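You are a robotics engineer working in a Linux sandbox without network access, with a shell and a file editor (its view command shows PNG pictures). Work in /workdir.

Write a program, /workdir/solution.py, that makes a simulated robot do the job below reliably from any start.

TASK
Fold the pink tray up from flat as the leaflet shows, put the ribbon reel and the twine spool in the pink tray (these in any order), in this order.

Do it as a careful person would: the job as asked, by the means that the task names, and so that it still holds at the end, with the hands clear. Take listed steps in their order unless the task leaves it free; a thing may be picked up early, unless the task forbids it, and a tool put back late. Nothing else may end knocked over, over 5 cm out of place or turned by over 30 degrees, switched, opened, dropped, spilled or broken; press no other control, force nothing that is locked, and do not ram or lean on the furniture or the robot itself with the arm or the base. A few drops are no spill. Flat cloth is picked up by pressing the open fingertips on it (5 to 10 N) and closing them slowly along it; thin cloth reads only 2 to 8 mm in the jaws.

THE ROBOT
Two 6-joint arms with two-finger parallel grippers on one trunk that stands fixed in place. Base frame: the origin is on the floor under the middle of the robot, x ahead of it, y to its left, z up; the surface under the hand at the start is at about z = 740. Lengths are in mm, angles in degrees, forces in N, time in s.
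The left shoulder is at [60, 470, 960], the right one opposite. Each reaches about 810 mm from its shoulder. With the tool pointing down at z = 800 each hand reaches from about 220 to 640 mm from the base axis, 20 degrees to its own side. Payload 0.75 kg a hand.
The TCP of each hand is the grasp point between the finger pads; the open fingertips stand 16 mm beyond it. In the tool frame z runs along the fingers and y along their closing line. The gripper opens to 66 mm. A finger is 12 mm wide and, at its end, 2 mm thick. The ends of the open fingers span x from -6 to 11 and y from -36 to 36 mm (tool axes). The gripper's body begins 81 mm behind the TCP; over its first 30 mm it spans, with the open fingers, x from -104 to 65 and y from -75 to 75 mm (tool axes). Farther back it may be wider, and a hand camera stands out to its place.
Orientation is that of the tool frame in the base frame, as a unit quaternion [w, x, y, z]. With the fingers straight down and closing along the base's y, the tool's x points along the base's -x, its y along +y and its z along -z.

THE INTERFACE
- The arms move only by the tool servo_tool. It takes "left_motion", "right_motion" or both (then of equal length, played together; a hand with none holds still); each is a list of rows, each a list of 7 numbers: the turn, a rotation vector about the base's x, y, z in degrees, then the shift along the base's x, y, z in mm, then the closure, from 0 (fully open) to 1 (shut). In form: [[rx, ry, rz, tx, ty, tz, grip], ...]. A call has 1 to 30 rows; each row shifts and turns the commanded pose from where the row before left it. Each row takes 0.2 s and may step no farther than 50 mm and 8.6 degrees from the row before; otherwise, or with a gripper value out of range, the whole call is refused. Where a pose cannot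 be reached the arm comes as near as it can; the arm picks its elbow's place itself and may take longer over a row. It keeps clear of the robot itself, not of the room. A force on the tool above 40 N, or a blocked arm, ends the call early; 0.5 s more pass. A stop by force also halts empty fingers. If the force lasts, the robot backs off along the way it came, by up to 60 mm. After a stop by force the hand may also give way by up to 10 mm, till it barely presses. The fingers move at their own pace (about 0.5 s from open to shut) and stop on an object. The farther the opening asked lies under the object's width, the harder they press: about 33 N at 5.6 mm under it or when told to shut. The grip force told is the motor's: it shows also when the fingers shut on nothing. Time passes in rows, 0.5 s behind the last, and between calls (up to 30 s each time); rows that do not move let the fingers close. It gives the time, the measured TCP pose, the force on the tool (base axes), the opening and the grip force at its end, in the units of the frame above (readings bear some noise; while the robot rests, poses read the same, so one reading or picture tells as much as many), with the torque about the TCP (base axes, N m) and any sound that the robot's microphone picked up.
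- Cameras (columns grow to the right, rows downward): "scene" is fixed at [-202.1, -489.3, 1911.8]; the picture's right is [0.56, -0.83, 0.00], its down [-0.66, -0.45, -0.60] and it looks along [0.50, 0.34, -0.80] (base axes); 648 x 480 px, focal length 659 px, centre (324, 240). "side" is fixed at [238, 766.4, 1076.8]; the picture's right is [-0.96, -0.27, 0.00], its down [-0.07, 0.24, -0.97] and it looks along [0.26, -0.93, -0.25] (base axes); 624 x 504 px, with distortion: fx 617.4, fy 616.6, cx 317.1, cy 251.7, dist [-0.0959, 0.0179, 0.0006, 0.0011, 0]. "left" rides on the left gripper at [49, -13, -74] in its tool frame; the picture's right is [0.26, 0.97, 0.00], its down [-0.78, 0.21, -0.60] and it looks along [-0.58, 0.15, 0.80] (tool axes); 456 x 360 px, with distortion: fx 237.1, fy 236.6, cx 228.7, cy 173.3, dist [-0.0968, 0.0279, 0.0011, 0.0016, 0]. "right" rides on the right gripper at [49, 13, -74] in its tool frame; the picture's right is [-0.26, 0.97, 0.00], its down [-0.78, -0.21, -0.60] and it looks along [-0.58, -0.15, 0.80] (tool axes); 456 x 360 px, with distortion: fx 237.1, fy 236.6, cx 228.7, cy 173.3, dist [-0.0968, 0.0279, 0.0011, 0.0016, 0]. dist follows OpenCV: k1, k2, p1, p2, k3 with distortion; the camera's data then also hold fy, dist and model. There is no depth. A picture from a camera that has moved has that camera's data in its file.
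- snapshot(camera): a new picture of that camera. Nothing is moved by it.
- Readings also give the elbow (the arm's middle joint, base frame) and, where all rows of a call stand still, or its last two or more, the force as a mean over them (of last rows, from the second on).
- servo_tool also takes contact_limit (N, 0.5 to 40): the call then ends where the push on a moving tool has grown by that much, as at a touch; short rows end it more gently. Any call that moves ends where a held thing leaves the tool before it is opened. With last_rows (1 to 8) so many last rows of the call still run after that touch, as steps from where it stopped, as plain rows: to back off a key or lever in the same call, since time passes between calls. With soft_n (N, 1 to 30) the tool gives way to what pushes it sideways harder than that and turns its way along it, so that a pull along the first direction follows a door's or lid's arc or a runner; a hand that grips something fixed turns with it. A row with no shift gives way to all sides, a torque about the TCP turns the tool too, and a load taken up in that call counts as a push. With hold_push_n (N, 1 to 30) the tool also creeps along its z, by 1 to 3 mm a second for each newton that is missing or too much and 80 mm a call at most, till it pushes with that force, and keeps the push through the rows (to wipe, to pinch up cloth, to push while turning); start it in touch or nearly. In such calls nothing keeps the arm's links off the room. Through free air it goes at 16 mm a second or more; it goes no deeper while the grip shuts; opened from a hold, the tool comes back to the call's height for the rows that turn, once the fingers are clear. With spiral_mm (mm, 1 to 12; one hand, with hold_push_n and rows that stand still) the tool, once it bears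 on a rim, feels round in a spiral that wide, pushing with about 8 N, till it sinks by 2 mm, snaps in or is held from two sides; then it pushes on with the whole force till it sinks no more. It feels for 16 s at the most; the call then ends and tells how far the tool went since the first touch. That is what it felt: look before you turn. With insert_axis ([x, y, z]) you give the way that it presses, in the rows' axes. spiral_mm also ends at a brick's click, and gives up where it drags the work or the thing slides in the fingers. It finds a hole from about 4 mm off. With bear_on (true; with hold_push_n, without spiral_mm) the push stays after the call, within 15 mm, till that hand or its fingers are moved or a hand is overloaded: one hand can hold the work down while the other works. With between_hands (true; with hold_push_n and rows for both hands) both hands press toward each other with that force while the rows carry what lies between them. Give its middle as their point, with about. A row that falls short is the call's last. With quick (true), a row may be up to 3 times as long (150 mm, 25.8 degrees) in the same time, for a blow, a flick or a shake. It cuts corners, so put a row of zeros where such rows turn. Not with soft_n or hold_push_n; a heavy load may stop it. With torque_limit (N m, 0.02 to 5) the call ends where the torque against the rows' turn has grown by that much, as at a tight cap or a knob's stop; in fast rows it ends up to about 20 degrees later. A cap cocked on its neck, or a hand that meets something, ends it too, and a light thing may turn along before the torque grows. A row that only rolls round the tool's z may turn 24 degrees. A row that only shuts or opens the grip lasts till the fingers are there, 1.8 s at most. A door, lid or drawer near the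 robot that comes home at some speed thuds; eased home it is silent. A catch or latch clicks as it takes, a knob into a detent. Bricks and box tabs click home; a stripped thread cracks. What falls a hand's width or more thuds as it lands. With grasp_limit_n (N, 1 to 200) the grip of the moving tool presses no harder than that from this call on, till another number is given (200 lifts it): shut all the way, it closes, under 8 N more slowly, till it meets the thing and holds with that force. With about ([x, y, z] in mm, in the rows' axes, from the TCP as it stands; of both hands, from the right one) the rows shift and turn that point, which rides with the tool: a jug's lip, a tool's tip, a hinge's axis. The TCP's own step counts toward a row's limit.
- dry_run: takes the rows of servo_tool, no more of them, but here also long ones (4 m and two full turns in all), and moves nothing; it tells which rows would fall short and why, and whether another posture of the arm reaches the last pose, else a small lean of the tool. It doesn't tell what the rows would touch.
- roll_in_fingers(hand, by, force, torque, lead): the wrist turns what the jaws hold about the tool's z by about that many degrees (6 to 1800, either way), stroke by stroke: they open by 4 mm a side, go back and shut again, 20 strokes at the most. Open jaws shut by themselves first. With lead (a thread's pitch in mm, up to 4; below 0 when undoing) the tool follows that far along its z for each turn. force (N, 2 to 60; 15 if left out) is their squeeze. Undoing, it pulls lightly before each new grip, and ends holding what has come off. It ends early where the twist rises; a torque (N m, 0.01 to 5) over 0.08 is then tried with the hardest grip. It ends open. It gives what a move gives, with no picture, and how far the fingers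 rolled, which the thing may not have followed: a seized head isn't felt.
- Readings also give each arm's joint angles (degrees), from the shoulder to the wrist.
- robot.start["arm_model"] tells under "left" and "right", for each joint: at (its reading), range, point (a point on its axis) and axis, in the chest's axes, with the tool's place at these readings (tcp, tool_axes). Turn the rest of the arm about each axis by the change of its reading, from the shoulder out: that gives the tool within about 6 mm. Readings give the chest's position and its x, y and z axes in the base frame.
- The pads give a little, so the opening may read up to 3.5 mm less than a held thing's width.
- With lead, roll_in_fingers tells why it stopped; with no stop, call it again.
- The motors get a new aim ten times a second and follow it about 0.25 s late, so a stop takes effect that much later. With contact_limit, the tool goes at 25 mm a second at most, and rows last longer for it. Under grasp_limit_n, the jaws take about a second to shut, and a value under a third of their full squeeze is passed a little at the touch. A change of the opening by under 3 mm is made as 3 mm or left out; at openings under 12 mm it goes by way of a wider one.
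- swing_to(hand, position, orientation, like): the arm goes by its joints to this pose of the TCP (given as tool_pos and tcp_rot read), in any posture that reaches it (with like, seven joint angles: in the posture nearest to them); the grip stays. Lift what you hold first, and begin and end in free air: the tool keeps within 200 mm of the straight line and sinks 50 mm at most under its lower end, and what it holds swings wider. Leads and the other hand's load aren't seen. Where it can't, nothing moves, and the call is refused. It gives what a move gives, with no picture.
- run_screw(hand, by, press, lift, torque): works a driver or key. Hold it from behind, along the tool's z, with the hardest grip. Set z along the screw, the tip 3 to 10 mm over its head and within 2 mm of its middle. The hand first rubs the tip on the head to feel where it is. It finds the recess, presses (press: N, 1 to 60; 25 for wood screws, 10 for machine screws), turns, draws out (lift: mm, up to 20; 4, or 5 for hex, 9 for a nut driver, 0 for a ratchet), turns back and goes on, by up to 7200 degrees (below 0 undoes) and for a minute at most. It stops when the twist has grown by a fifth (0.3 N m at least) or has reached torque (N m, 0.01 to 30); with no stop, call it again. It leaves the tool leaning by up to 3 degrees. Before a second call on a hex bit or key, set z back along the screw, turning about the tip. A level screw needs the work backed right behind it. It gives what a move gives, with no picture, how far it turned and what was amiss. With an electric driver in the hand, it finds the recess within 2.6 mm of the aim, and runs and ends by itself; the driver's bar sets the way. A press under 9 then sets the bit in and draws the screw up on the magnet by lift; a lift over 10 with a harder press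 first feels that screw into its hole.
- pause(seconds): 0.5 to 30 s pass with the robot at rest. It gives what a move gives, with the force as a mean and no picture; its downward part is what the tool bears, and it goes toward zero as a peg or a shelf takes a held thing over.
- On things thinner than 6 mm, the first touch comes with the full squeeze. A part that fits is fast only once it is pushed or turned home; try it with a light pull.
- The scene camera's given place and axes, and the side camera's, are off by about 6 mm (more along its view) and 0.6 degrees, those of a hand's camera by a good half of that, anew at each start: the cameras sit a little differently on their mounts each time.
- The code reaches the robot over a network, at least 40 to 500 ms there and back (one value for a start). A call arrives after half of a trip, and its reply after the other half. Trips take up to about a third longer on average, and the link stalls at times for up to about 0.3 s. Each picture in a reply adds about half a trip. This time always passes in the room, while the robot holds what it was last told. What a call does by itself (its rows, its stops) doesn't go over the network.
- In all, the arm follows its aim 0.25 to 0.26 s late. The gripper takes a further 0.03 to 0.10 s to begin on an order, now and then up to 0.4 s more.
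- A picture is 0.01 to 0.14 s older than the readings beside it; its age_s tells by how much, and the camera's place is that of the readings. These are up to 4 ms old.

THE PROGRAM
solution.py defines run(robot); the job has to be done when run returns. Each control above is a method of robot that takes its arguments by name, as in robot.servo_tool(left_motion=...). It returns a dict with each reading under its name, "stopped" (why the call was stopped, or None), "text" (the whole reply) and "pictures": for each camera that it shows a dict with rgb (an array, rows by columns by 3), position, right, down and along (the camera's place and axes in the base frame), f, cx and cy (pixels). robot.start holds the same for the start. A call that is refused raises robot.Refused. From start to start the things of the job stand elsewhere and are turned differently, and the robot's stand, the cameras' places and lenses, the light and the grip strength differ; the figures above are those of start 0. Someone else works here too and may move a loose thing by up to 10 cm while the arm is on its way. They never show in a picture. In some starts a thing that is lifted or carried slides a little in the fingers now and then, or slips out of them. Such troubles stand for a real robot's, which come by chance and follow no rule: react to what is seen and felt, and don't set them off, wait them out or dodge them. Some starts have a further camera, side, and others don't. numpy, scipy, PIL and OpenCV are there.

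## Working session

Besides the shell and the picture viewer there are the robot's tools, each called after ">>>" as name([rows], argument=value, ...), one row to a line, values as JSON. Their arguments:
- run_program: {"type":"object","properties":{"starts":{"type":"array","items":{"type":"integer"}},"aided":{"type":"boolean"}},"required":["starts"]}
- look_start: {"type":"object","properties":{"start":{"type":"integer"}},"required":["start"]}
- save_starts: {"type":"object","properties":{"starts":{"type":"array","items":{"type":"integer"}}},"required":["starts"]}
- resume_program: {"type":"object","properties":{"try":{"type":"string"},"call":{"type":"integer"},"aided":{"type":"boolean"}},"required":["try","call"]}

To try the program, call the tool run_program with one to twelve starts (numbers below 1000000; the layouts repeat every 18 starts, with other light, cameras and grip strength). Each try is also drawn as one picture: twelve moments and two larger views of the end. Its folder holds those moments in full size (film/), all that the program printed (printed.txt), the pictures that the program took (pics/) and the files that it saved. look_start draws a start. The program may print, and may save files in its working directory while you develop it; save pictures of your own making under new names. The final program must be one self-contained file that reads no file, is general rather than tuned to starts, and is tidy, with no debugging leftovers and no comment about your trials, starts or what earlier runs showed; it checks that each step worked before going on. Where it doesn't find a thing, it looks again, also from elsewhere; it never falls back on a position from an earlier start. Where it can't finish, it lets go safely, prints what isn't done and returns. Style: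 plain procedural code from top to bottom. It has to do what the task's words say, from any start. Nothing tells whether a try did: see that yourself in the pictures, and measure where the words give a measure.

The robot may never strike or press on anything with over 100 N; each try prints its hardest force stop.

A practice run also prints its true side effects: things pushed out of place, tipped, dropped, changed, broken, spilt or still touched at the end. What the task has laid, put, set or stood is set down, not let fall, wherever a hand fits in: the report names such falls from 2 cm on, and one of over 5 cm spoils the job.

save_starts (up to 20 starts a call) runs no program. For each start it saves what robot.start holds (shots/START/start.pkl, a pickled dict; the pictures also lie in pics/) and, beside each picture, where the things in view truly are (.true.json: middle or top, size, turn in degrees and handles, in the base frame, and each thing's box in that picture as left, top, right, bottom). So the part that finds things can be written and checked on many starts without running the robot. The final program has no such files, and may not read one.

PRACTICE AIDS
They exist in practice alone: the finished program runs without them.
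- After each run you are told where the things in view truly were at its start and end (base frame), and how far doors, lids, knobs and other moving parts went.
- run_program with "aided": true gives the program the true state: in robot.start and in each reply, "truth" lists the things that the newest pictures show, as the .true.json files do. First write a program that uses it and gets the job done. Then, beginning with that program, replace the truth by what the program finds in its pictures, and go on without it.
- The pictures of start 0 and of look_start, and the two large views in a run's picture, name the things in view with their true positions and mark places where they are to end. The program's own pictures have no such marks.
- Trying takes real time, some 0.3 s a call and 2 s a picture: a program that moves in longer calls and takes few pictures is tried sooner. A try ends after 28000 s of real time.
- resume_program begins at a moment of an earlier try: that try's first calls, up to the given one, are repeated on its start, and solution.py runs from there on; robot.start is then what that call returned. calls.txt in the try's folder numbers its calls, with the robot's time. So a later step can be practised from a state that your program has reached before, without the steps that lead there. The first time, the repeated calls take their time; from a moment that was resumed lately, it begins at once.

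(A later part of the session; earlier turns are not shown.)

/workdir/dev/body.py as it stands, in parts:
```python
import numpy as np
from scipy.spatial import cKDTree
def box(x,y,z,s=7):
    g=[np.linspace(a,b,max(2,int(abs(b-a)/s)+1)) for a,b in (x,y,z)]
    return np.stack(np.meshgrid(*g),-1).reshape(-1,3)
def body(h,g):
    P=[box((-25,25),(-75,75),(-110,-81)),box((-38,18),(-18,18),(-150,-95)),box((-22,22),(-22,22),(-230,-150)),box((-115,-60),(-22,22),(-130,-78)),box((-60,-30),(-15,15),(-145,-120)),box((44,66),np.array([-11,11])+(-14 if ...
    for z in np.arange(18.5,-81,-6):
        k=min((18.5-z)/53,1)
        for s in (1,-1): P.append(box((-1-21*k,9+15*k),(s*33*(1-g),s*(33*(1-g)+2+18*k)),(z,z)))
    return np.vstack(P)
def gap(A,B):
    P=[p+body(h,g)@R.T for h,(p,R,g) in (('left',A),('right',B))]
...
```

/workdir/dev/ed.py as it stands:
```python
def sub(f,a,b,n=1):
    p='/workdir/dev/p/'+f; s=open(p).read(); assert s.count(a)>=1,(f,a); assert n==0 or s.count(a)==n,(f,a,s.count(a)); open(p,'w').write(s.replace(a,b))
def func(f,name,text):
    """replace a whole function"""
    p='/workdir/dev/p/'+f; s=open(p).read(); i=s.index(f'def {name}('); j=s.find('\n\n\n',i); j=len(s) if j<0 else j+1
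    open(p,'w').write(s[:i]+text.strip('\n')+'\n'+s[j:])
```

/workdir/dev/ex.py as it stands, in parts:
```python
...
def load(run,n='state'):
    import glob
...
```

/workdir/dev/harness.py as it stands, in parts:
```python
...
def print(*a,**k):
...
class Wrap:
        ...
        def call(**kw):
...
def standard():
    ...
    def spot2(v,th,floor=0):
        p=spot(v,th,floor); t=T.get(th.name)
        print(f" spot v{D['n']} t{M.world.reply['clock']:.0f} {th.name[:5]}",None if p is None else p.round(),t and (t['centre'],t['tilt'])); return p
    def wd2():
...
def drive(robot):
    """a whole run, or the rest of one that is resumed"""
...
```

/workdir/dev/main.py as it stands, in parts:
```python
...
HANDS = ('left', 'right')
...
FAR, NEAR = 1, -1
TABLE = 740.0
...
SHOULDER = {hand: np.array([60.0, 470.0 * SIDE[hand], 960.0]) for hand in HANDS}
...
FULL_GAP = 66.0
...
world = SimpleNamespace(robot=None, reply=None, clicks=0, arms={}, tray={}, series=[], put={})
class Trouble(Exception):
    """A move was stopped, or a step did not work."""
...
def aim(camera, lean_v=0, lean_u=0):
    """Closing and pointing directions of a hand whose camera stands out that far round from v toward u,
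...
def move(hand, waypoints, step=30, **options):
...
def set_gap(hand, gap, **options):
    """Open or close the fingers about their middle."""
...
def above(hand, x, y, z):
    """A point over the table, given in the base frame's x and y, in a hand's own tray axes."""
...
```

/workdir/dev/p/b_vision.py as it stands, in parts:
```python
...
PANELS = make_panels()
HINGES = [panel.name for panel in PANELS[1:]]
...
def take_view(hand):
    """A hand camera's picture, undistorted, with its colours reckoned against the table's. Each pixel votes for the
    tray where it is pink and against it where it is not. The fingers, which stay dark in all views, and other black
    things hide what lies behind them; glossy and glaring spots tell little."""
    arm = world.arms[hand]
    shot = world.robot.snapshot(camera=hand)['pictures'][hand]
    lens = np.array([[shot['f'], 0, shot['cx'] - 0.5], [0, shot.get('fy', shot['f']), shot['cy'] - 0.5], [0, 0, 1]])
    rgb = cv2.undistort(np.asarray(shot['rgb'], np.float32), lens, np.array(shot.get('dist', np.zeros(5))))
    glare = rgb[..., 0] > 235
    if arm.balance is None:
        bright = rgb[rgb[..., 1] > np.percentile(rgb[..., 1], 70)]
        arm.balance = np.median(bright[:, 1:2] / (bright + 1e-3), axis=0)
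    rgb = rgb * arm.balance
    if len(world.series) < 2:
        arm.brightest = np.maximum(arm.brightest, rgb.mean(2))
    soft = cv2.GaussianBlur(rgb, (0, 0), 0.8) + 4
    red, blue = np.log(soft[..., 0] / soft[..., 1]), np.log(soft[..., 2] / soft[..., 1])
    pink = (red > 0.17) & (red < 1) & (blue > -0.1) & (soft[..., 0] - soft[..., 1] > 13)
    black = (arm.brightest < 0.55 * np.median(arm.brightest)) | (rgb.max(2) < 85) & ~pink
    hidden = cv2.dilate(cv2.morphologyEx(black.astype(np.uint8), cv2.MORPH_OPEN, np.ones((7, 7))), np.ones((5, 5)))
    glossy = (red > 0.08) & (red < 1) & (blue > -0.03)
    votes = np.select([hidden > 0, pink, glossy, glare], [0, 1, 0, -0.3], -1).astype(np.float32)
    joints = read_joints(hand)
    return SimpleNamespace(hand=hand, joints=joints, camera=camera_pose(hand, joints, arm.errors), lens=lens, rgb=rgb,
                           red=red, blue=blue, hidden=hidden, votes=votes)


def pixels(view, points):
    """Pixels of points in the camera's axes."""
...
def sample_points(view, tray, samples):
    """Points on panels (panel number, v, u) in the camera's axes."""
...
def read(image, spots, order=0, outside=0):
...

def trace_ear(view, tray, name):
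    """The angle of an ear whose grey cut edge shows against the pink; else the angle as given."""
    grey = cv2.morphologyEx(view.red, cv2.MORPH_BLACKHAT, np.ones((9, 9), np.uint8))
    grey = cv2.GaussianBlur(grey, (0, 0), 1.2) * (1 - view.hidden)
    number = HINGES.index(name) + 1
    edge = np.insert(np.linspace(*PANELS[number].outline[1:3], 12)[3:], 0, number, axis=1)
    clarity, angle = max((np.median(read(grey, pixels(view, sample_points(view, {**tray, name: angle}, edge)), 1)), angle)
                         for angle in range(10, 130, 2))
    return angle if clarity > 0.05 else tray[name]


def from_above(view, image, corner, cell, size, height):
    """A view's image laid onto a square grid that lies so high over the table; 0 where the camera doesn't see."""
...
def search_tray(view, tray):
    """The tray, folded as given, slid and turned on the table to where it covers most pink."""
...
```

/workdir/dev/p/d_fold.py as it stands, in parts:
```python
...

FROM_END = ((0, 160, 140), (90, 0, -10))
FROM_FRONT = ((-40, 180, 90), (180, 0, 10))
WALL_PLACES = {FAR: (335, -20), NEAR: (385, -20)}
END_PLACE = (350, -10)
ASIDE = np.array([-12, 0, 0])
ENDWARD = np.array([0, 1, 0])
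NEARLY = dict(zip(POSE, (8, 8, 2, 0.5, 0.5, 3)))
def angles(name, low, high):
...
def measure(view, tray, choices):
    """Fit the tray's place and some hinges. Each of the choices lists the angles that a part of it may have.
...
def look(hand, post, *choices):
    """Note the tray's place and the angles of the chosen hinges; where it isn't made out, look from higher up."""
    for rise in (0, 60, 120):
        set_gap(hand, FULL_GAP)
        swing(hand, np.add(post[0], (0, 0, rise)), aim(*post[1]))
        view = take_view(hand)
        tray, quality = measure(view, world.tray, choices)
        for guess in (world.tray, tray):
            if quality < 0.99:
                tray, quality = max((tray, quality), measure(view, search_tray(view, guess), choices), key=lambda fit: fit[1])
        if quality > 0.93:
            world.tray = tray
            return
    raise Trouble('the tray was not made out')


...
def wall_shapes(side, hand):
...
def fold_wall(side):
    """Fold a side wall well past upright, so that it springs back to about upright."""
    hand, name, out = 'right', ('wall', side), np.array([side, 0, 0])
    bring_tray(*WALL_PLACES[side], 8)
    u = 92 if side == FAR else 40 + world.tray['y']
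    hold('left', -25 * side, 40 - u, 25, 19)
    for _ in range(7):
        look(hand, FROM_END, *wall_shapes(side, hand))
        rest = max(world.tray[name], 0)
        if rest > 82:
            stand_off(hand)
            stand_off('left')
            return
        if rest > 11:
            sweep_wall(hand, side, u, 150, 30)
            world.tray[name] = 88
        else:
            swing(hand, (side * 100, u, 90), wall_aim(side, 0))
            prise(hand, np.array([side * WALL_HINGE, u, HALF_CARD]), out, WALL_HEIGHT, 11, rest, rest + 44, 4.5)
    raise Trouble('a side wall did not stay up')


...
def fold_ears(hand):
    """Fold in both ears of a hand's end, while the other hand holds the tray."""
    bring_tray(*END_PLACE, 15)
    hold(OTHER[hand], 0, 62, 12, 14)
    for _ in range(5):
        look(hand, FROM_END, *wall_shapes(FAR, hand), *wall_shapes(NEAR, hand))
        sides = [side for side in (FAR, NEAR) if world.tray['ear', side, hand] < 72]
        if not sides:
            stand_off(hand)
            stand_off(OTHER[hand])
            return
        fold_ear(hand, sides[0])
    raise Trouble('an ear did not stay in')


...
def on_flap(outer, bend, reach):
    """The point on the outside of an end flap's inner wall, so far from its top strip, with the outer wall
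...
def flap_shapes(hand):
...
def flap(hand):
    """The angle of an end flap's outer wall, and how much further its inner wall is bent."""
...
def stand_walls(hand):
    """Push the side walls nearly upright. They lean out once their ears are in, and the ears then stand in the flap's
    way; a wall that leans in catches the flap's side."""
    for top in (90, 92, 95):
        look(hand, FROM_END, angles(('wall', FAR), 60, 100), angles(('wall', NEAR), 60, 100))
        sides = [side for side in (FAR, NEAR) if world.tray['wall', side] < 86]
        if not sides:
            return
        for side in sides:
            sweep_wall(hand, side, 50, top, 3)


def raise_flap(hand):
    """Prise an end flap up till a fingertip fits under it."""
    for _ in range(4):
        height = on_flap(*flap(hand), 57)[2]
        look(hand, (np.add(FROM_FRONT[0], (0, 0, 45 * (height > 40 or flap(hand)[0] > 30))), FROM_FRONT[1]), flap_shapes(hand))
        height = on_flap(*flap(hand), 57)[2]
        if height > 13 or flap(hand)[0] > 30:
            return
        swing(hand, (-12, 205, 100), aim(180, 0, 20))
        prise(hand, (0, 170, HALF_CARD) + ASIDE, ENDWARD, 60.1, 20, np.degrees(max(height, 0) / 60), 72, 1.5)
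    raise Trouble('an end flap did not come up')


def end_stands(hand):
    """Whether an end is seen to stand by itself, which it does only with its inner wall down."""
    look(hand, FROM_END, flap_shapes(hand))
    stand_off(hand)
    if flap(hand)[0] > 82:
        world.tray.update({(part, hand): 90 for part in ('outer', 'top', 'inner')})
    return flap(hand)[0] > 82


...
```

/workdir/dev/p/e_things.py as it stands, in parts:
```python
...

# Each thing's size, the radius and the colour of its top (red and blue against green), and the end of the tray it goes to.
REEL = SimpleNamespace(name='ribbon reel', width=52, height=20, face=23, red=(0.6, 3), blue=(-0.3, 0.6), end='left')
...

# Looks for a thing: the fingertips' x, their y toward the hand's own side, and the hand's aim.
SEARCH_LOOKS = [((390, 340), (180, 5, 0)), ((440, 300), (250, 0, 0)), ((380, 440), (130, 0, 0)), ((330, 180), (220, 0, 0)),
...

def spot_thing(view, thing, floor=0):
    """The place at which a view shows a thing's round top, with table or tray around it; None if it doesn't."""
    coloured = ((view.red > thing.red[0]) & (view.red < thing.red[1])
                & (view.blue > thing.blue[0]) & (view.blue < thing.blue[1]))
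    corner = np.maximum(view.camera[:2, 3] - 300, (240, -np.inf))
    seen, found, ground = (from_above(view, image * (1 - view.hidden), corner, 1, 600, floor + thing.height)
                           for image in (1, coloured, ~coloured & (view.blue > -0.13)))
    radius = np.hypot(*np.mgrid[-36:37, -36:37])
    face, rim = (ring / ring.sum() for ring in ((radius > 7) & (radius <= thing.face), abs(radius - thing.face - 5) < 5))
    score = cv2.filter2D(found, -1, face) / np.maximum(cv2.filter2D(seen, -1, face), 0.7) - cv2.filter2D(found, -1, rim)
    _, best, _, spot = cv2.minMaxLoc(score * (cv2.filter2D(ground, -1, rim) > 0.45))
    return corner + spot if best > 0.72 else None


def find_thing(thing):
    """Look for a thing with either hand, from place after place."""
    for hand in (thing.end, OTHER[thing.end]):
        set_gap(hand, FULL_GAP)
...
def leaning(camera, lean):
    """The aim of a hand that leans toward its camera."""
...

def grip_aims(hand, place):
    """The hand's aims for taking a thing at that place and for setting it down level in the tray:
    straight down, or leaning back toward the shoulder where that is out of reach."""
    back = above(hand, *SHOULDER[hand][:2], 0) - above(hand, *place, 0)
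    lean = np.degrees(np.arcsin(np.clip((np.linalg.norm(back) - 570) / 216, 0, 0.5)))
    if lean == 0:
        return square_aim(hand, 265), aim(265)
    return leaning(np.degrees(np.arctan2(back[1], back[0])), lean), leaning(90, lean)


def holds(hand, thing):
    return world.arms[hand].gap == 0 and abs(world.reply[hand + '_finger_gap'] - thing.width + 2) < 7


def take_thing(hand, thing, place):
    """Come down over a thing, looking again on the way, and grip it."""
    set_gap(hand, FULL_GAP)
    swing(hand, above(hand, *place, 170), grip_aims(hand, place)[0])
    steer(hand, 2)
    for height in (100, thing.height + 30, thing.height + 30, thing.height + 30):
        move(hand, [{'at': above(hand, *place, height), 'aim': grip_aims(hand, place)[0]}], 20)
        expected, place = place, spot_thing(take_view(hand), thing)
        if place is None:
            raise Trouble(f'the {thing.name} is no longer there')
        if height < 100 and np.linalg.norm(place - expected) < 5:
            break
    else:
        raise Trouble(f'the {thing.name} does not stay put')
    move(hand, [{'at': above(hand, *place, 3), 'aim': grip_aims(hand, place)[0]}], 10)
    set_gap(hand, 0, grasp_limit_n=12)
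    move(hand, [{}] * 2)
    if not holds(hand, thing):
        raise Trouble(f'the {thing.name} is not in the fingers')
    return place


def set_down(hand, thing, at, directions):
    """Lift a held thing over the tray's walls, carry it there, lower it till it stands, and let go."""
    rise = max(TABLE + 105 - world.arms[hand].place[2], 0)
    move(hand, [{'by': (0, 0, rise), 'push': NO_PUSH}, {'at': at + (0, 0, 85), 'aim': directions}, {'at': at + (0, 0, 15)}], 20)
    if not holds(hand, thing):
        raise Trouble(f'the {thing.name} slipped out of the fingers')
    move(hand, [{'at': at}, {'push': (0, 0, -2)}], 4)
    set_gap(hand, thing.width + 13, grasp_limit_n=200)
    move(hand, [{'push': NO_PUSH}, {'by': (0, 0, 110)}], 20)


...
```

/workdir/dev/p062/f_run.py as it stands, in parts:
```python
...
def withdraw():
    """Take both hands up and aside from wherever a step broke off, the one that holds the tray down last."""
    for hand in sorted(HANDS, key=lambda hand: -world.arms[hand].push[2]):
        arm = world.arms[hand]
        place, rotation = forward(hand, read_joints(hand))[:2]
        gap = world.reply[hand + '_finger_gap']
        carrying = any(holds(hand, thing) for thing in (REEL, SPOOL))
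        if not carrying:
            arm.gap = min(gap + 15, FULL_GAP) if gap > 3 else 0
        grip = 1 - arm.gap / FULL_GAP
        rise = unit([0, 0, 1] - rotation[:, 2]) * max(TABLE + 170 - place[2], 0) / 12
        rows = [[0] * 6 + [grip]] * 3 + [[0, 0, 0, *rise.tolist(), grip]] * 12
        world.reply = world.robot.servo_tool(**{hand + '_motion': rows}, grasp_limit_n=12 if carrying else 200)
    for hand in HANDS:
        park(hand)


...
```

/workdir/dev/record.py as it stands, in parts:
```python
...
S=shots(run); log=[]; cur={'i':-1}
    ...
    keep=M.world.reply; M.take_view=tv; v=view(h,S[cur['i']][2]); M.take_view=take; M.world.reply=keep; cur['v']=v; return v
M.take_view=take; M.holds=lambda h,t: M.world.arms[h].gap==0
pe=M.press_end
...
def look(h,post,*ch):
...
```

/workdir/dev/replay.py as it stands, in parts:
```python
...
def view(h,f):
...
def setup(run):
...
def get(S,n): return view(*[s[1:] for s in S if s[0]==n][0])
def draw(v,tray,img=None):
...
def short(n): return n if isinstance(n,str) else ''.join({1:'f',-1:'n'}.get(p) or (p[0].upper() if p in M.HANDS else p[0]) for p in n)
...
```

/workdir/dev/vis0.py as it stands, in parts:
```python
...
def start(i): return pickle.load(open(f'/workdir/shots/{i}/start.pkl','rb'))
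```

```bash
cd /workdir && python3 - <<'EOF'
import sys; sys.path.insert(0,'dev')
from ed import *
func('b_vision.py','trace_ear','''
def trace_ear(view, tray, name):
    """The angle of an ear whose grey cut edge shows against the pink; else the angle as given."""
    around = cv2.morphologyEx(view.red, cv2.MORPH_CLOSE, np.ones((9, 9)))
    grey = cv2.GaussianBlur((around - view.red) / (np.maximum(around, 0) + 0.1), (0, 0), 1.2) * (1 - view.hidden)
    number = HINGES.index(name) + 1
    edge = np.insert(np.linspace(*PANELS[number].outline[1:3], 12)[3:], 0, number, axis=1)
    drawn = {angle: pixels(view, sample_points(view, {**tray, name: angle}, edge)) for angle in range(10, 130, 2)}
    clarity, angle = max((np.percentile(read(grey, drawn[angle] + (0, shift), 1), 35), angle)
                         for angle in drawn for shift in (-3, 0, 3))
    return angle if clarity > 0.1 else tray[name]
''')
sub('b_vision.py','''    pink = (red > 0.17) & (red < 1) & (blue > -0.1) & (soft[..., 0] - soft[..., 1] > 13)
    black = (arm.brightest < 0.55 * np.median(arm.brightest)) | (rgb.max(2) < 85) & ~pink
''','''    tinted = abs(soft[..., 0] - soft[..., 1]) > 13
    pink = tinted & (red > 0.17) & (red < 1) & (blue > -0.1)
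    black = (arm.brightest < 0.55 * np.median(arm.brightest)) | (rgb.max(2) < 85) & ~tinted
''')
sub('d_fold.py','''FROM_END = ((0, 160, 140), (90, 0, -10))
''','''# Looks at the tray: the fingertips' place (v, u, z) and the hand's aim.
FROM_END = ((0, 160, 140), (90, 0, -10))
FROM_ABOVE = ((-18, 160, 190), (90, 0, -10))
OVER_END = ((-15, 85, 150), (90, 0, -10))
''')
sub('d_fold.py','''FROM_FRONT = ((-40, 180, 90), (180, 0, 10))
''','''FROM_FRONT = ((-40, 180, 90), (180, 0, 10))
HIGH_FRONT = ((-40, 180, 135), (180, 0, 10))

# Where the tray is to lie (x, y) while a side wall or an end is folded.
''')
sub('d_fold.py','''END_PLACE = (350, -10)
''','''END_PLACE = (350, -10)

''')
sub('d_fold.py','for rise in (0, 60, 120):','for rise in (0, 45, 90):')
sub('d_fold.py','look(hand, FROM_END, *wall_shapes(FAR, hand), *wall_shapes(NEAR, hand))','look(hand, FROM_ABOVE, *wall_shapes(FAR, hand), *wall_shapes(NEAR, hand))')
sub('d_fold.py',"look(hand, FROM_END, angles(('wall', FAR)","look(hand, FROM_ABOVE, angles(('wall', FAR)")
sub('d_fold.py',"    look(hand, FROM_END, flap_shapes(hand))","    look(hand, OVER_END, flap_shapes(hand))")
sub('d_fold.py','''        height = on_flap(*flap(hand), 57)[2]
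        look(hand, (np.add(FROM_FRONT[0], (0, 0, 45 * (height > 40 or flap(hand)[0] > 30))), FROM_FRONT[1]), flap_shapes(hand))
''','''        raised = on_flap(*flap(hand), 57)[2] > 40 or flap(hand)[0] > 30
        look(hand, HIGH_FRONT if raised else FROM_FRONT, flap_shapes(hand))
''')
s=open('dev/p/e_things.py').read()
i=s.index("# Each thing's size"); j=s.index('# Looks for a thing')
s=s[:i]+'''# What a thing shows from above: how high, out to which radius, and in what colour (red and blue against green).
LABEL = SimpleNamespace(height=20, radius=23, rim=28, red=(0.6, 3), blue=(-0.3, 0.6))
FLANGE = SimpleNamespace(height=30, radius=20, rim=25, red=(0.02, 0.4), blue=(-0.7, -0.16))
TWINE = SimpleNamespace(height=30, radius=12, rim=29, red=(-1.5, -0.2), blue=(-1.5, -0.16))

# The things, standing or fallen over, and the end of the tray that each goes to.
REEL = SimpleNamespace(name='ribbon reel', faces=[LABEL], end='left')
SPOOL = SimpleNamespace(name='twine spool', faces=[FLANGE, TWINE], end='right')

'''+s[j:]
open('dev/p/e_things.py','w').write(s)
func('e_things.py','spot_thing','''
def spot_thing(view, thing, floor=0):
    """The place at which a view shows a thing from above, with table or tray around it; None if it doesn't."""
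    corner = np.maximum(view.camera[:2, 3] - 300, (240, -np.inf))
    radius = np.hypot(*np.mgrid[-36:37, -36:37])
    for face in thing.faces:
        coloured = ((view.red > face.red[0]) & (view.red < face.red[1])
                    & (view.blue > face.blue[0]) & (view.blue < face.blue[1]))
        seen, found, ground = (from_above(view, image * (1 - view.hidden), corner, 1, 600, floor + face.height)
                               for image in (1, coloured, ~coloured & (view.blue > -0.13)))
        disc, rim = (ring / ring.sum() for ring in ((radius > 7) & (radius <= face.radius), abs(radius - face.rim) < 5))
        score = cv2.filter2D(found, -1, disc) / np.maximum(cv2.filter2D(seen, -1, disc), 0.7) - cv2.filter2D(found, -1, rim)
        _, best, _, spot = cv2.minMaxLoc(score * (cv2.filter2D(ground, -1, rim) > 0.45))
        if best > 0.72:
            return corner + spot
    return None
''')
func('e_things.py','grip_aims','''
def grip_aims(hand, place):
    """The hand's aims for taking a thing at that place and for setting it down level in the tray: straight down, with
    the jaws along the nearest wall, or leaning back toward the shoulder where the thing is far out."""
    v, u, _ = above(hand, *place, 0)
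    back = above(hand, *SHOULDER[hand][:2], 0) - (v, u, 0)
    lean = np.degrees(np.arcsin(np.clip((np.linalg.norm(back) - 570) / 216, 0, 0.5)))
    if lean == 0:
        return (aim(180 if abs(u) < 125 else 265),) * 2
    return leaning(np.degrees(np.arctan2(back[1], back[0])), lean), leaning(90, lean)
''')
func('e_things.py','holds','''
def holds(hand):
    """Whether a hand has the reel or the spool in its fingers."""
    return world.arms[hand].gap == 0 and world.reply[hand + '_finger_gap'] > 24
''')
sub('e_things.py','holds(hand, thing)','holds(hand)',0)
sub('e_things.py','(100, thing.height + 30, thing.height + 30, thing.height + 30)','(100, 58, 58, 58)')
sub('e_things.py',"thing.width + 13, grasp","min(world.reply[hand + '_finger_gap'] + 15, FULL_GAP), grasp")
sub('f_run.py','carrying = any(holds(hand, thing) for thing in (REEL, SPOOL))','carrying = holds(hand)')
EOF
dev/mk.sh; sed -i 's/M.holds=lambda h,t:/M.holds=lambda h,*t:/' dev/record.py
cat > /tmp/e9.py <<'EOF'
import sys; sys.path.insert(0,'/workdir/dev')
from replay import *
run=sys.argv[1]; S=setup(run); L=pickle.load(open(f'dev/cache/{run}_looks.pkl','rb')); qs=[]; bad=''
for l in L:
    if not l['ok'] or l['tries']>1: continue
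    h=l['hand']; M.world.arms[h].errors=l['errors']; M.world.tray=l['prior']; v=get(S,l['n']); tr,q=M.measure(v,l['prior'],l['choices'])
    if q<.99: tr,q=max((tr,q),M.measure(v,M.search_tray(v,l['prior']),l['choices']),key=lambda f:f[1])
    qs.append(q); d={k:(tr[k],l['got'][k]) for k in tr if abs(tr[k]-l['got'][k])>(2 if k in('x','y','yaw') else 12 if k[0]=='ear' else 5)}
    if d or q<.98: bad+=f" [{l['n']} {l['by'][:9]} q{q:.2f} "+' '.join(f'{short(k)}={a:.0f}/{b:.0f}' for k,(a,b) in d.items())+']'
sp=''
for n,h,f in S:
    v=view(h,f); p=M.spot_thing(v,NS(faces=[M.TWINE]))
    if p is not None: sp+=f' {n}:{p.round()}'
sp+=' || '
for n,h,f in S[-17:]:
    v=view(h,f)
    for c,th in (('r',M.REEL),('s',NS(faces=[M.FLANGE]))):
        p=M.spot_thing(v,th)
        if p is not None: sp+=f' {c}{p[0]:.0f},{p[1]:.0f}'
print(run[-3:],np.percentile(qs,[0,10,50]),bad,'\n    twine',sp)
EOF
time (ls -d runs/066_* | xargs -n1 basename | OMP_NUM_THREADS=1 timeout 570 xargs -P2 -n1 python3 /tmp/e9.py 2>&1 | cut -c1-700)
```

```text
198 [1.02 1.05 1.08]  
    twine  ||  r500,235 r498,238 r498,238 r354,37 r355,42 r357,38 s498,-484 s498,-487 s498,-488 r355,34 s352,-47 r355,34 s351,-48 r354,37
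199 [1.   1.03 1.06]  [246 fold_ears q1.08 efL=-34/12] [260 fold_ears q1.08 efL=-34/80] [274 fold_ears q1.08 efL=-34/80] [362 end_stand q1.07 oL=75/90] [461 put_thing q1.05 y=-6/-9] [526 put_thing q1.00 y=-4/-6] 
    twine  20:[ 477. -387.] 95:[ 490. -367.] 97:[ 494. -366.] ||  r469,235 r469,236 r469,237 r350,39 r350,43 r351,39 s506,-405 s507,-405 s507,-405 r349,35 s355,-47 r350,35 s355,-48 r349,39
201 [1.03 1.05 1.07]  [205 fold_wall q1.05 wn=69/93] [227 fold_ears q1.03 wn=68/93] [241 fold_ears q1.03 wn=65/92] [255 fold_ears q1.05 wn=63/86] [268 fold_ears q1.08 efL=-22/1] 
    twine  107:[ 417. -366.] 109:[ 433. -370.] 111:[ 437. -370.] ||  r445,267 r444,266 r444,267 r354,33 r354,36 r354,33 s442,-410 s443,-411 s443,-411 r355,30 s356,-52 r355,30 s358,-53 r354,33
200 [1.   1.05 1.07]  [193 fold_wall q1.05 wn=93/116] [197 bring_tra q1.00 x=386/391 y=-22/-20] [207 bring_tra q1.00 x=347/352 y=-13/-11 yaw=2/-0] [215 fold_ears q1.06 wn=93/116] [229 fold_ears q1.05 wn=93/116] 
    twine  87:[ 364. -259.] 91:[ 371. -255.] 454:[ 383. -250.] 483:[ 384. -249.] ||  r393,388 r393,387 r393,387 r355,28 r356,32 r356,28 s388,-288 s388,-286 s388,-285 r356,25 s355,-55 r356,25 s356,-55 r355,29
202 [1.03 1.05 1.07]  
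    twine  78:[ 377. -325.] 83:[ 394. -325.] ||  r407,268 r406,265 r406,266 r406,266 r355,38 r355,41 r356,37 s393,-362 s394,-362 s393,-362 r355,34 s355,-50 r355,34 s354,-52 r355,38
203 [1.02 1.04 1.07]  
    twine  105:[ 497. -371.] 107:[ 499. -375.] ||  r476,240 r476,241 r476,241 r355,36 r356,39 r355,34 s516,-413 s517,-413 s517,-414 r356,32 s356,-52 r356,31 s356,-52 r355,35
205 [1.03 1.05 1.07]  
    twine  20:[ 445. -330.] 95:[ 455. -315.] 97:[ 460. -316.] 476:[ 458. -305.] ||  r542,347 r541,347 r541,347 r352,31 r353,35 r353,32 s469,-350 s470,-350 s470,-349 r353,28 s356,-53 r353,29 s356,-53 r352,32
206 [1.   1.04 1.07]  [318 raise_fla q1.07 iL=1/6] [395 raise_fla q1.08 tR=-2/-7 iR=0/6] 
    twine  20:[ 554. -382.] 82:[ 561. -364.] ||  r543,312 r543,313 r543,313 r351,30 r351,32 r351,29 s589,-399 s590,-398 s590,-400 r351,26 s349,-58 r351,26 s350,-56 r351,30
207 [1.03 1.04 1.05]  [236 fold_ears q1.04 y=-11/-14 efR=92/51] [250 fold_ears q1.04 efR=102/49] [265 fold_ears q1.04 efR=106/51] [290 fold_ears q1.03 efR=106/51] [304 fold_ears q1.04 efR=108/51] [318 fold_ears q1.04 efR=106/51] [332 fold_ears q1.04 efR=98/51] [346 fold_ears q1.05 efR=106/52] [370 fold_ears q1.05 efR=108/52] [384 fold_ears q1.05 efR=108/51] [398 fold_ears q1.05 efR=108/52] [412 fold_ears q1.05 efR=106/51] [425 fold_ears q1.05 efR=106/51] [460 fold_ears q1.04 efR=100/53] [474 fold_ears q1.05 efR=106/51] [487 fold_ears q1.04 efR=104/52] [501 fold_ears q1.05 efR=110/52] [514 fold_ears q1.05 efR=108/52] 
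    twine  86:[ 450. -298.] 88:[ 451. -300.] || 
212 [1.01 1.06 1.08]  
    twine  92:[ 368. -336.] 97:[ 381. -340.] ||  r379,325 r379,325 r379,326 r353,29 r352,31 r352,28 s381,-372 s382,-373 s382,-373 r353,24 s356,-54 r353,25 s357,-55 r353,28
215 [1.03 1.06 1.07]  
    twine  95:[ 515. -399.] ||  r471,222 r470,223 r470,224 r353,35 r353,38 r353,35 s534,-437 s535,-437 s535,-437 r353,31 s353,-53 r353,32 s352,-54 r352,35
213 [1.   1.04 1.07]  
    twine  20:[ 472. -259.] 91:[ 466. -270.] 93:[ 467. -253.] 407:[ 467. -267.] 419:[ 467. -266.] 471:[ 485. -246.] ||  r483,406 r483,406 r483,406 s267,545 r354,32 r354,35 r353,31 s501,-282 s502,-280 s501,-279 r354,29 s354,-50 r354,28 s356,-47 r354,32
real	3m4.878s
user	5m55.510s
sys	0m10.817s
```

```bash
cd /workdir && cat > /tmp/e3.py <<'EOF'
import sys; sys.path.insert(0,'/workdir/dev')
from replay import *
ims=[]
run='066_start201'; S=setup(run); L=pickle.load(open(f'dev/cache/{run}_looks.pkl','rb'))
l=[l for l in L if l['n']==205][0]
M.world.arms[l['hand']].errors=l['errors']; M.world.tray=l['prior']; v=get(S,l['n']); tr,q=M.measure(v,l['prior'],l['choices'])
ims+=[draw(v,tr),np.dstack([v.votes*120+128]*3).astype(np.uint8)]
run='066_start213'; S=setup(run)
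for n,h,f in S[-17:]:
    v=view(h,f); p=M.spot_thing(v,NS(faces=[M.FLANGE]))
    if p is not None and p[1]>400:
        im=np.ascontiguousarray(np.clip(v.rgb,0,255).astype(np.uint8)); c=M.pixels(v,(np.linalg.inv(v.camera)@[*p,770,1])[:3]); cv2.circle(im,tuple(int(x) for x in c),12,(0,255,0)); ims.append(im); print(n)
cv2.imwrite('/tmp/a.png',np.hstack(ims)[...,::-1])
EOF
python3 /tmp/e3.py
```

```text
480
```

View /tmp/a.png

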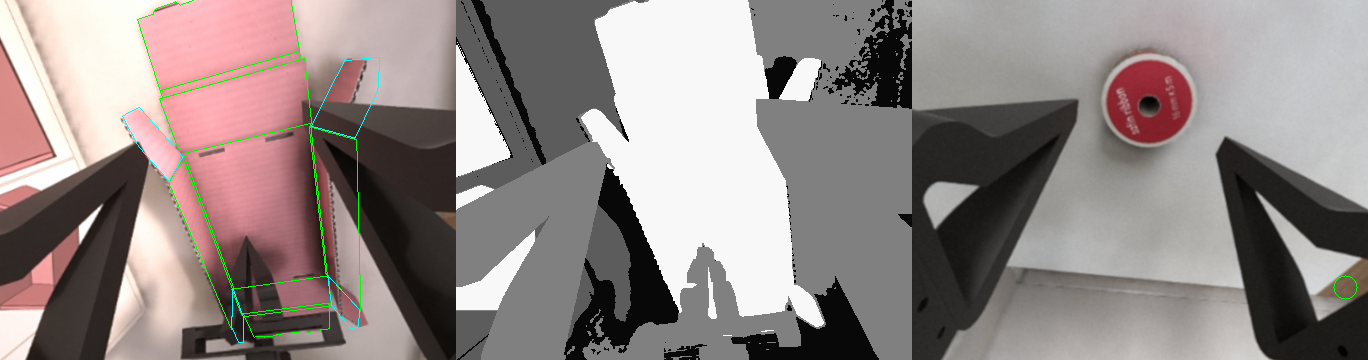

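```bash
cd /workdir && python3 - <<'EOF'
import sys; sys.path.insert(0,'dev')
from ed import *
sub('b_vision.py','np.select([hidden > 0, pink, glossy, glare], [0, 1, 0, -0.3], -1)','np.select([hidden > 0, pink, glossy | glare], [0, 1, -0.35], -1)')
sub('e_things.py','''    corner = np.maximum(view.camera[:2, 3] - 300, (240, -np.inf))
''','''    reach = int(min(1.2 * (view.camera[2, 3] - TABLE), 300))
    corner = np.maximum(view.camera[:2, 3] - reach, (240, -np.inf))
''')
sub('e_things.py','corner, 1, 600, floor','corner, 1, 2 * reach, floor')
func('d_fold.py','wall_shapes','''
def wall_shapes(side, *ends):
    """The shapes of a side wall, and of its ears at those ends."""
    return angles(-4, 120, ('wall', side)), angles(-60, 100, *(('ear', side, end) for end in ends))
''')
func('d_fold.py','angles','''
def angles(low, high, *names):
    return [dict.fromkeys(names, angle) for angle in range(low, high + 1, 4)]
''')
sub('d_fold.py',"angles(('wall', FAR), 60, 100), angles(('wall', NEAR), 60, 100)","angles(60, 100, ('wall', FAR)), angles(60, 100, ('wall', NEAR))")
sub('d_fold.py',"look(hand, FROM_END, *wall_shapes(side, hand))","look(hand, FROM_ABOVE if world.tray[name] > 45 else FROM_END, *wall_shapes(side, *HANDS))")
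EOF
dev/mk.sh; python3 - <<'EOF'
s=open('/tmp/e9.py').read()
s=s.replace("    h=l['hand'];","    if l['by']=='fold_wall': l['choices']=M.wall_shapes(list(l['choices'][0][0])[0][1],*M.HANDS)\n    elif l['by']!='fold_ears': continue\n    h=l['hand'];")
s=s[:s.index("sp=''")]+"print(run[-3:],np.percentile(qs,[0,10,50]),bad)\n"
s=s.replace("for k in tr if abs","for k in tr if not(l['by']=='fold_wall' and k[-1]=='left') and abs")
open('/tmp/e9.py','w').write(s)
EOF
ls -d runs/066_* | xargs -n1 basename | OMP_NUM_THREADS=1 timeout 570 xargs -P2 -n1 python3 /tmp/e9.py 2>&1 | cut -c1-300
```

```text
199 [1.03 1.04 1.07]  [246 fold_ears q1.07 efL=-34/12] [260 fold_ears q1.07 efL=-34/80] [274 fold_ears q1.07 efL=-34/80]
198 [1.04 1.05 1.07] 
201 [1.03 1.03 1.07]  [268 fold_ears q1.07 efL=-22/1]
200 [1.03 1.04 1.05]  [193 fold_wall q1.07 wn=93/116] [215 fold_ears q1.06 wn=93/116] [229 fold_ears q1.05 wn=93/116]
202 [1.04 1.05 1.07] 
203 [1.03 1.04 1.06] 
205 [1.04 1.05 1.06] 
206 [1.   1.01 1.04] 
212 [1.05 1.05 1.08] 
213 [0.99 1.   1.05] 
207 [1.02 1.02 1.04]  [236 fold_ears q1.03 y=-12/-14 efR=92/51] [250 fold_ears q1.02 efR=102/49] [265 fold_ears q1.03 efR=106/51] [290 fold_ears q1.02 efR=106/51] [304 fold_ears q1.03 efR=108/51] [318 fold_ears q1.03 efR=106/51] [332 fold_ears q1.03 efR=98/51] [346 fold_ears q1.03 efR=106/52] [370 f
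215 [1.05 1.05 1.07] 
```

```bash
cd /workdir && cat >> dev/harness.py <<'EOF'

def dropping(robot):
    """let each thing fall once on its way, at a place that differs from start to start"""
    down=M.set_down; done=set(); k=int(abs(robot.start['left_tool_pos'][0]*10))
    spots=[(0,145),(10,122),(0,112),(0,100),(100,60),(76,70),(66,60),(55,70),(70,112),(0,200)]
    def down2(hand,thing,at,directions):
        if thing.name in done: return down(hand,thing,at,directions)
        done.add(thing.name); v,u=spots[(k+3*len(done))%len(spots)]
        rise=max(M.TABLE+105-M.world.arms[hand].place[2],0)
        M.move(hand,[{'by':(0,0,rise),'push':M.NO_PUSH},{'at':(v,u,90),'aim':directions}],20)
        M.set_gap(hand,66); M.set_gap(hand,0); M.call(M.world.robot.snapshot,camera='scene') if 0 else None
        raise M.Trouble(f'forced drop at {v},{u}')
    M.set_down=down2
EOF
sed -i "s/t and (t\['centre'\],t\['tilt'\])/t and (t['centre'],t.get('tilt'))/" dev/harness.py
cat > solution.py <<'EOF'
import sys; sys.path.insert(0,'/workdir/dev')
from harness import *
def run(robot):
    dropping(robot); drive(robot)
EOF
python3 -c "import runpy; runpy.run_path('solution.py')"
```

```text
(no output)
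```

>>> run_program(starts=[199,207,213,206,201,200,4,14,17,1], aided=true)

```text
start 199: the program ran to its end; ended at 1010 s after 534 calls; force stops 0; side effects: none; picture: runs/067_start199/film.png
truly, at the start (base frame, mm): pink tray middle [480.0, -112.0, 741.0], turned -97.0 degrees; ribbon reel middle [473.0, 233.0, 750.0], turned -115.0 degrees; pink tray inside top [484.0, -112.0, 743.0], turned -97.0 degrees; twine spool middle [505.0, -408.0, 755.0], turned 74.0 degrees; pink tray left front ear middle [403.0, 33.0, 741.0], turned to 0.0 degrees (shut 90.0, open 0.0); pink tray right wall top middle [459.0, -280.0, 741.0], turned to 0.0 degrees (shut 90.0, open 0.0); pink tray right inner wall middle [456.0, -312.0, 741.0], turned to 0.0 degrees (shut 90.0, open 0.0); pink tray right outer wall middle [463.0, -248.0, 741.0], turned to 0.0 degrees (shut 90.0, open 0.0); pink tray right front ear middle [370.0, -234.0, 741.0], turned to 0.0 degrees (shut 90.0, open 0.0); pink tray left wall top middle [501.0, 57.0, 741.0], turned to 0.0 degrees (shut 90.0, open 0.0); pink tray left outer wall middle [497.0, 25.0, 741.0], turned to 0.0 degrees (shut 90.0, open 0.0); pink tray right back ear middle [557.0, -257.0, 741.0], turned to 0.0 degrees (shut 90.0, open 0.0); pink tray left inner wall middle [505.0, 88.0, 741.0], turned to 0.0 degrees (shut 90.0, open 0.0); pink tray front wall middle [385.0, -100.0, 741.0], turned to 0.0 degrees (shut 90.0, open 0.0); pink tray back wall middle [575.0, -124.0, 741.0], turned to 0.0 degrees (shut 90.0, open 0.0); pink tray left back ear middle [591.0, 10.0, 741.0], turned to 0.0 degrees (shut 90.0, open 0.0)
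truly, at the end (base frame, mm): pink tray middle [354.0, -11.0, 741.0], turned -90.0 degrees; ribbon reel middle [355.0, 29.0, 753.0], turned -115.0 degrees; pink tray inside top [358.0, -11.0, 743.0], turned -90.0 degrees; twine spool middle [352.0, -55.0, 758.0], turned -75.0 degrees; pink tray right wall top middle [353.0, -117.0, 800.0], turned to 89.8 degrees (shut 90.0, open 0.0); pink tray left wall top middle [355.0, 94.0, 800.0], turned to 90.3 degrees (shut 90.0, open 0.0); pink tray right outer wall middle [353.0, -120.0, 771.0], turned to 89.5 degrees (shut 90.0, open 0.0); pink tray right back ear middle [390.0, -117.0, 769.0], turned to 89.6 degrees (shut 90.0, open 0.0); pink tray right inner wall middle [353.0, -113.0, 771.0], turned to 89.5 degrees (shut 90.0, open 0.0); pink tray right front ear middle [317.0, -116.0, 769.0], turned to 89.6 degrees (shut 90.0, open 0.0); pink tray left outer wall middle [355.0, 97.0, 771.0], turned to 89.5 degrees (shut 90.0, open 0.0); pink tray left back ear middle [391.0, 93.0, 769.0], turned to 89.6 degrees (shut 90.0, open 0.0); pink tray left inner wall middle [355.0, 90.0, 771.0], turned to 89.0 degrees (shut 90.0, open 0.0); pink tray left front ear middle [318.0, 94.0, 769.0], turned to 89.6 degrees (shut 90.0, open 0.0); foam sticker f middle [590.0, -573.0, 754.0], turned -90.0 degrees; pink tray back wall middle [420.0, -12.0, 771.0], turned to 90.6 degrees (shut 90.0, open 0.0)
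truly, parts that move: pink tray left front ear turns from 90 (shut) to 0 (open) degrees: 0 at the start, -55.2 to 153.1 on the way, 89.6 at the end; pink tray right wall top turns from 90 (shut) to 0 (open) degrees: 0 at the start, -0.3 to 99.7 on the way, 89.8 at the end; pink tray right inner wall turns from 90 (shut) to 0 (open) degrees: 0 at the start, 0 to 111.9 on the way, 89.5 at the end; pink tray right outer wall turns from 90 (shut) to 0 (open) degrees: 0 at the start, 0 to 90.5 on the way, 89.5 at the end; pink tray right front ear turns from 90 (shut) to 0 (open) degrees: 0 at the start, -55.2 to 147.8 on the way, 89.6 at the end; pink tray left wall top turns from 90 (shut) to 0 (open) degrees: 0 at the start, -0.3 to 99.7 on the way, 90.3 at the end; pink tray left outer wall turns from 90 (shut) to 0 (open) degrees: 0 at the start, 0 to 90.5 on the way, 89.5 at the end; pink tray right back ear turns from 90 (shut) to 0 (open) degrees: 0 at the start, -57 to 148.8 on the way, 89.6 at the end
Trying to put the ribbon reel in the tray: forced drop at 0,200
Trying to put the twine spool in the tray: forced drop at 0,112
The tray is folded, and the ribbon reel and the twine spool stand in it.

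start 207: the program ran to its end; ended at 1248 s after 548 calls; force stops 0; side effects: none; picture: runs/067_start207/film.png
truly, at the start (base frame, mm): pink tray middle [352.0, 71.0, 741.0], turned -97.0 degrees; ribbon reel middle [463.0, 372.0, 750.0], turned -128.0 degrees; pink tray inside top [356.0, 70.0, 743.0], turned -97.0 degrees; twine spool middle [458.0, -329.0, 755.0], turned 75.0 degrees; pink tray left inner wall middle [378.0, 271.0, 741.0], turned to 0.0 degrees (shut 90.0, open 0.0); pink tray left wall top middle [374.0, 239.0, 741.0], turned to 0.0 degrees (shut 90.0, open 0.0); pink tray left back ear middle [463.0, 192.0, 741.0], turned to 0.0 degrees (shut 90.0, open 0.0); pink tray left outer wall middle [370.0, 207.0, 741.0], turned to 0.0 degrees (shut 90.0, open 0.0); pink tray left front ear middle [276.0, 217.0, 741.0], turned to 0.0 degrees (shut 90.0, open 0.0); pink tray right front ear middle [241.0, -50.0, 741.0], turned to 0.0 degrees (shut 90.0, open 0.0); pink tray right outer wall middle [334.0, -65.0, 741.0], turned to 0.0 degrees (shut 90.0, open 0.0); pink tray right wall top middle [330.0, -97.0, 741.0], turned to 0.0 degrees (shut 90.0, open 0.0); pink tray right inner wall middle [326.0, -129.0, 741.0], turned to 0.0 degrees (shut 90.0, open 0.0); pink tray back wall middle [447.0, 59.0, 741.0], turned to 0.0 degrees (shut 90.0, open 0.0); pink tray front wall middle [257.0, 83.0, 741.0], turned to 0.0 degrees (shut 90.0, open 0.0); pink tray right back ear middle [428.0, -75.0, 741.0], turned to 0.0 degrees (shut 90.0, open 0.0)
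truly, at the end (base frame, mm): pink tray middle [351.0, -9.0, 741.0], turned -89.0 degrees; ribbon reel middle [349.0, 30.0, 753.0], turned -129.0 degrees; pink tray inside top [355.0, -9.0, 743.0], turned -89.0 degrees; twine spool middle [353.0, -49.0, 758.0], turned -72.0 degrees; pink tray right wall top middle [353.0, -114.0, 800.0], turned to 90.0 degrees (shut 90.0, open 0.0); foam sticker f middle [540.0, -473.0, 754.0], turned -90.0 degrees; pink tray left wall top middle [349.0, 96.0, 800.0], turned to 89.3 degrees (shut 90.0, open 0.0); pink tray right outer wall middle [353.0, -117.0, 771.0], turned to 89.5 degrees (shut 90.0, open 0.0); pink tray right back ear middle [389.0, -113.0, 769.0], turned to 89.6 degrees (shut 90.0, open 0.0); pink tray right inner wall middle [353.0, -110.0, 771.0], turned to 89.3 degrees (shut 90.0, open 0.0); pink tray right front ear middle [316.0, -115.0, 769.0], turned to 89.6 degrees (shut 90.0, open 0.0); pink tray left outer wall middle [349.0, 100.0, 771.0], turned to 89.5 degrees (shut 90.0, open 0.0); pink tray left back ear middle [385.0, 97.0, 769.0], turned to 89.6 degrees (shut 90.0, open 0.0); pink tray left inner wall middle [349.0, 93.0, 771.0], turned to 90.0 degrees (shut 90.0, open 0.0); pink tray left front ear middle [312.0, 96.0, 769.0], turned to 89.6 degrees (shut 90.0, open 0.0); foam sticker p middle [618.0, -473.0, 754.0], turned -90.0 degrees
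truly, parts that move: pink tray left inner wall turns from 90 (shut) to 0 (open) degrees: 0 at the start, 0 to 110.3 on the way, 90 at the end; pink tray left wall top turns from 90 (shut) to 0 (open) degrees: 0 at the start, -0.2 to 99.2 on the way, 89.3 at the end; pink tray left back ear turns from 90 (shut) to 0 (open) degrees: 0 at the start, -59.9 to 151.6 on the way, 89.6 at the end; pink tray left outer wall turns from 90 (shut) to 0 (open) degrees: 0 at the start, 0 to 90.5 on the way, 89.5 at the end; pink tray left front ear turns from 90 (shut) to 0 (open) degrees: 0 at the start, -47.7 to 152.6 on the way, 89.6 at the end; pink tray right front ear turns from 90 (shut) to 0 (open) degrees: 0 at the start, -47.7 to 146.4 on the way, 89.6 at the end; pink tray right outer wall turns from 90 (shut) to 0 (open) degrees: 0 at the start, 0 to 90.5 on the way, 89.5 at the end; pink tray right wall top turns from 90 (shut) to 0 (open) degrees: 0 at the start, -0.3 to 99.6 on the way, 90 at the end
Trying to put the ribbon reel in the tray: forced drop at 0,200
Trying to put the twine spool in the tray: the twine spool is no longer there
Trying to put the twine spool in the tray: forced drop at 0,112
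The tray is folded, and the ribbon reel and the twine spool stand in it.

start 213: the program ran to its end; ended at 1021 s after 514 calls; force stops 0; side effects: ct ribbon was dropped, not set down; ribbon reel was let fall 8 cm into its place; picture: runs/067_start213/film.png
truly, at the start (base frame, mm): pink tray middle [458.0, 30.0, 741.0], turned 84.0 degrees; ribbon reel middle [488.0, 401.0, 750.0], turned -63.0 degrees; pink tray inside top [454.0, 30.0, 743.0], turned 84.0 degrees; twine spool middle [502.0, -284.0, 755.0], turned 68.0 degrees; pink tray right back ear middle [379.0, 174.0, 741.0], turned to 0.0 degrees (shut 90.0, open 0.0); pink tray right inner wall middle [480.0, 230.0, 741.0], turned to 0.0 degrees (shut 90.0, open 0.0); pink tray right wall top middle [477.0, 199.0, 741.0], turned to 0.0 degrees (shut 90.0, open 0.0); pink tray right outer wall middle [473.0, 166.0, 741.0], turned to 0.0 degrees (shut 90.0, open 0.0); pink tray right front ear middle [567.0, 153.0, 741.0], turned to 0.0 degrees (shut 90.0, open 0.0); pink tray back wall middle [363.0, 41.0, 741.0], turned to 0.0 degrees (shut 90.0, open 0.0); pink tray front wall middle [553.0, 19.0, 741.0], turned to 0.0 degrees (shut 90.0, open 0.0); card tray leaflet middle [753.0, 111.0, 873.0], turned -92.0 degrees; pink tray left back ear middle [349.0, -93.0, 741.0], turned to 0.0 degrees (shut 90.0, open 0.0); foam sticker o middle [590.0, -555.0, 754.0], turned -90.0 degrees; pink tray left outer wall middle [442.0, -107.0, 741.0], turned to 0.0 degrees (shut 90.0, open 0.0); red foam heart middle [587.0, -489.0, 754.0], turned -90.0 degrees
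truly, at the end (base frame, mm): pink tray middle [354.0, -13.0, 741.0], turned 90.0 degrees; ribbon reel middle [373.0, 43.0, 753.0], turned -118.0 degrees; pink tray inside top [350.0, -13.0, 743.0], turned 90.0 degrees; twine spool middle [502.0, -284.0, 755.0], turned 68.0 degrees; pink tray left wall top middle [353.0, -119.0, 799.0], turned to 92.0 degrees (shut 90.0, open 0.0); pink tray right wall top middle [354.0, 92.0, 800.0], turned to 90.0 degrees (shut 90.0, open 0.0); pink tray left outer wall middle [353.0, -122.0, 771.0], turned to 89.5 degrees (shut 90.0, open 0.0); pink tray left front ear middle [390.0, -119.0, 769.0], turned to 89.6 degrees (shut 90.0, open 0.0); foam sticker f middle [590.0, -423.0, 754.0], turned -90.0 degrees; pink tray left inner wall middle [353.0, -115.0, 771.0], turned to 87.2 degrees (shut 90.0, open 0.0); pink tray left back ear middle [317.0, -118.0, 769.0], turned to 89.6 degrees (shut 90.0, open 0.0); pink tray right outer wall middle [354.0, 95.0, 771.0], turned to 89.5 degrees (shut 90.0, open 0.0); pink tray right front ear middle [391.0, 91.0, 769.0], turned to 89.6 degrees (shut 90.0, open 0.0); pink tray right inner wall middle [354.0, 88.0, 771.0], turned to 89.2 degrees (shut 90.0, open 0.0); pink tray right back ear middle [318.0, 92.0, 769.0], turned to 89.6 degrees (shut 90.0, open 0.0); red foam heart middle [587.0, -489.0, 754.0], turned -90.0 degrees
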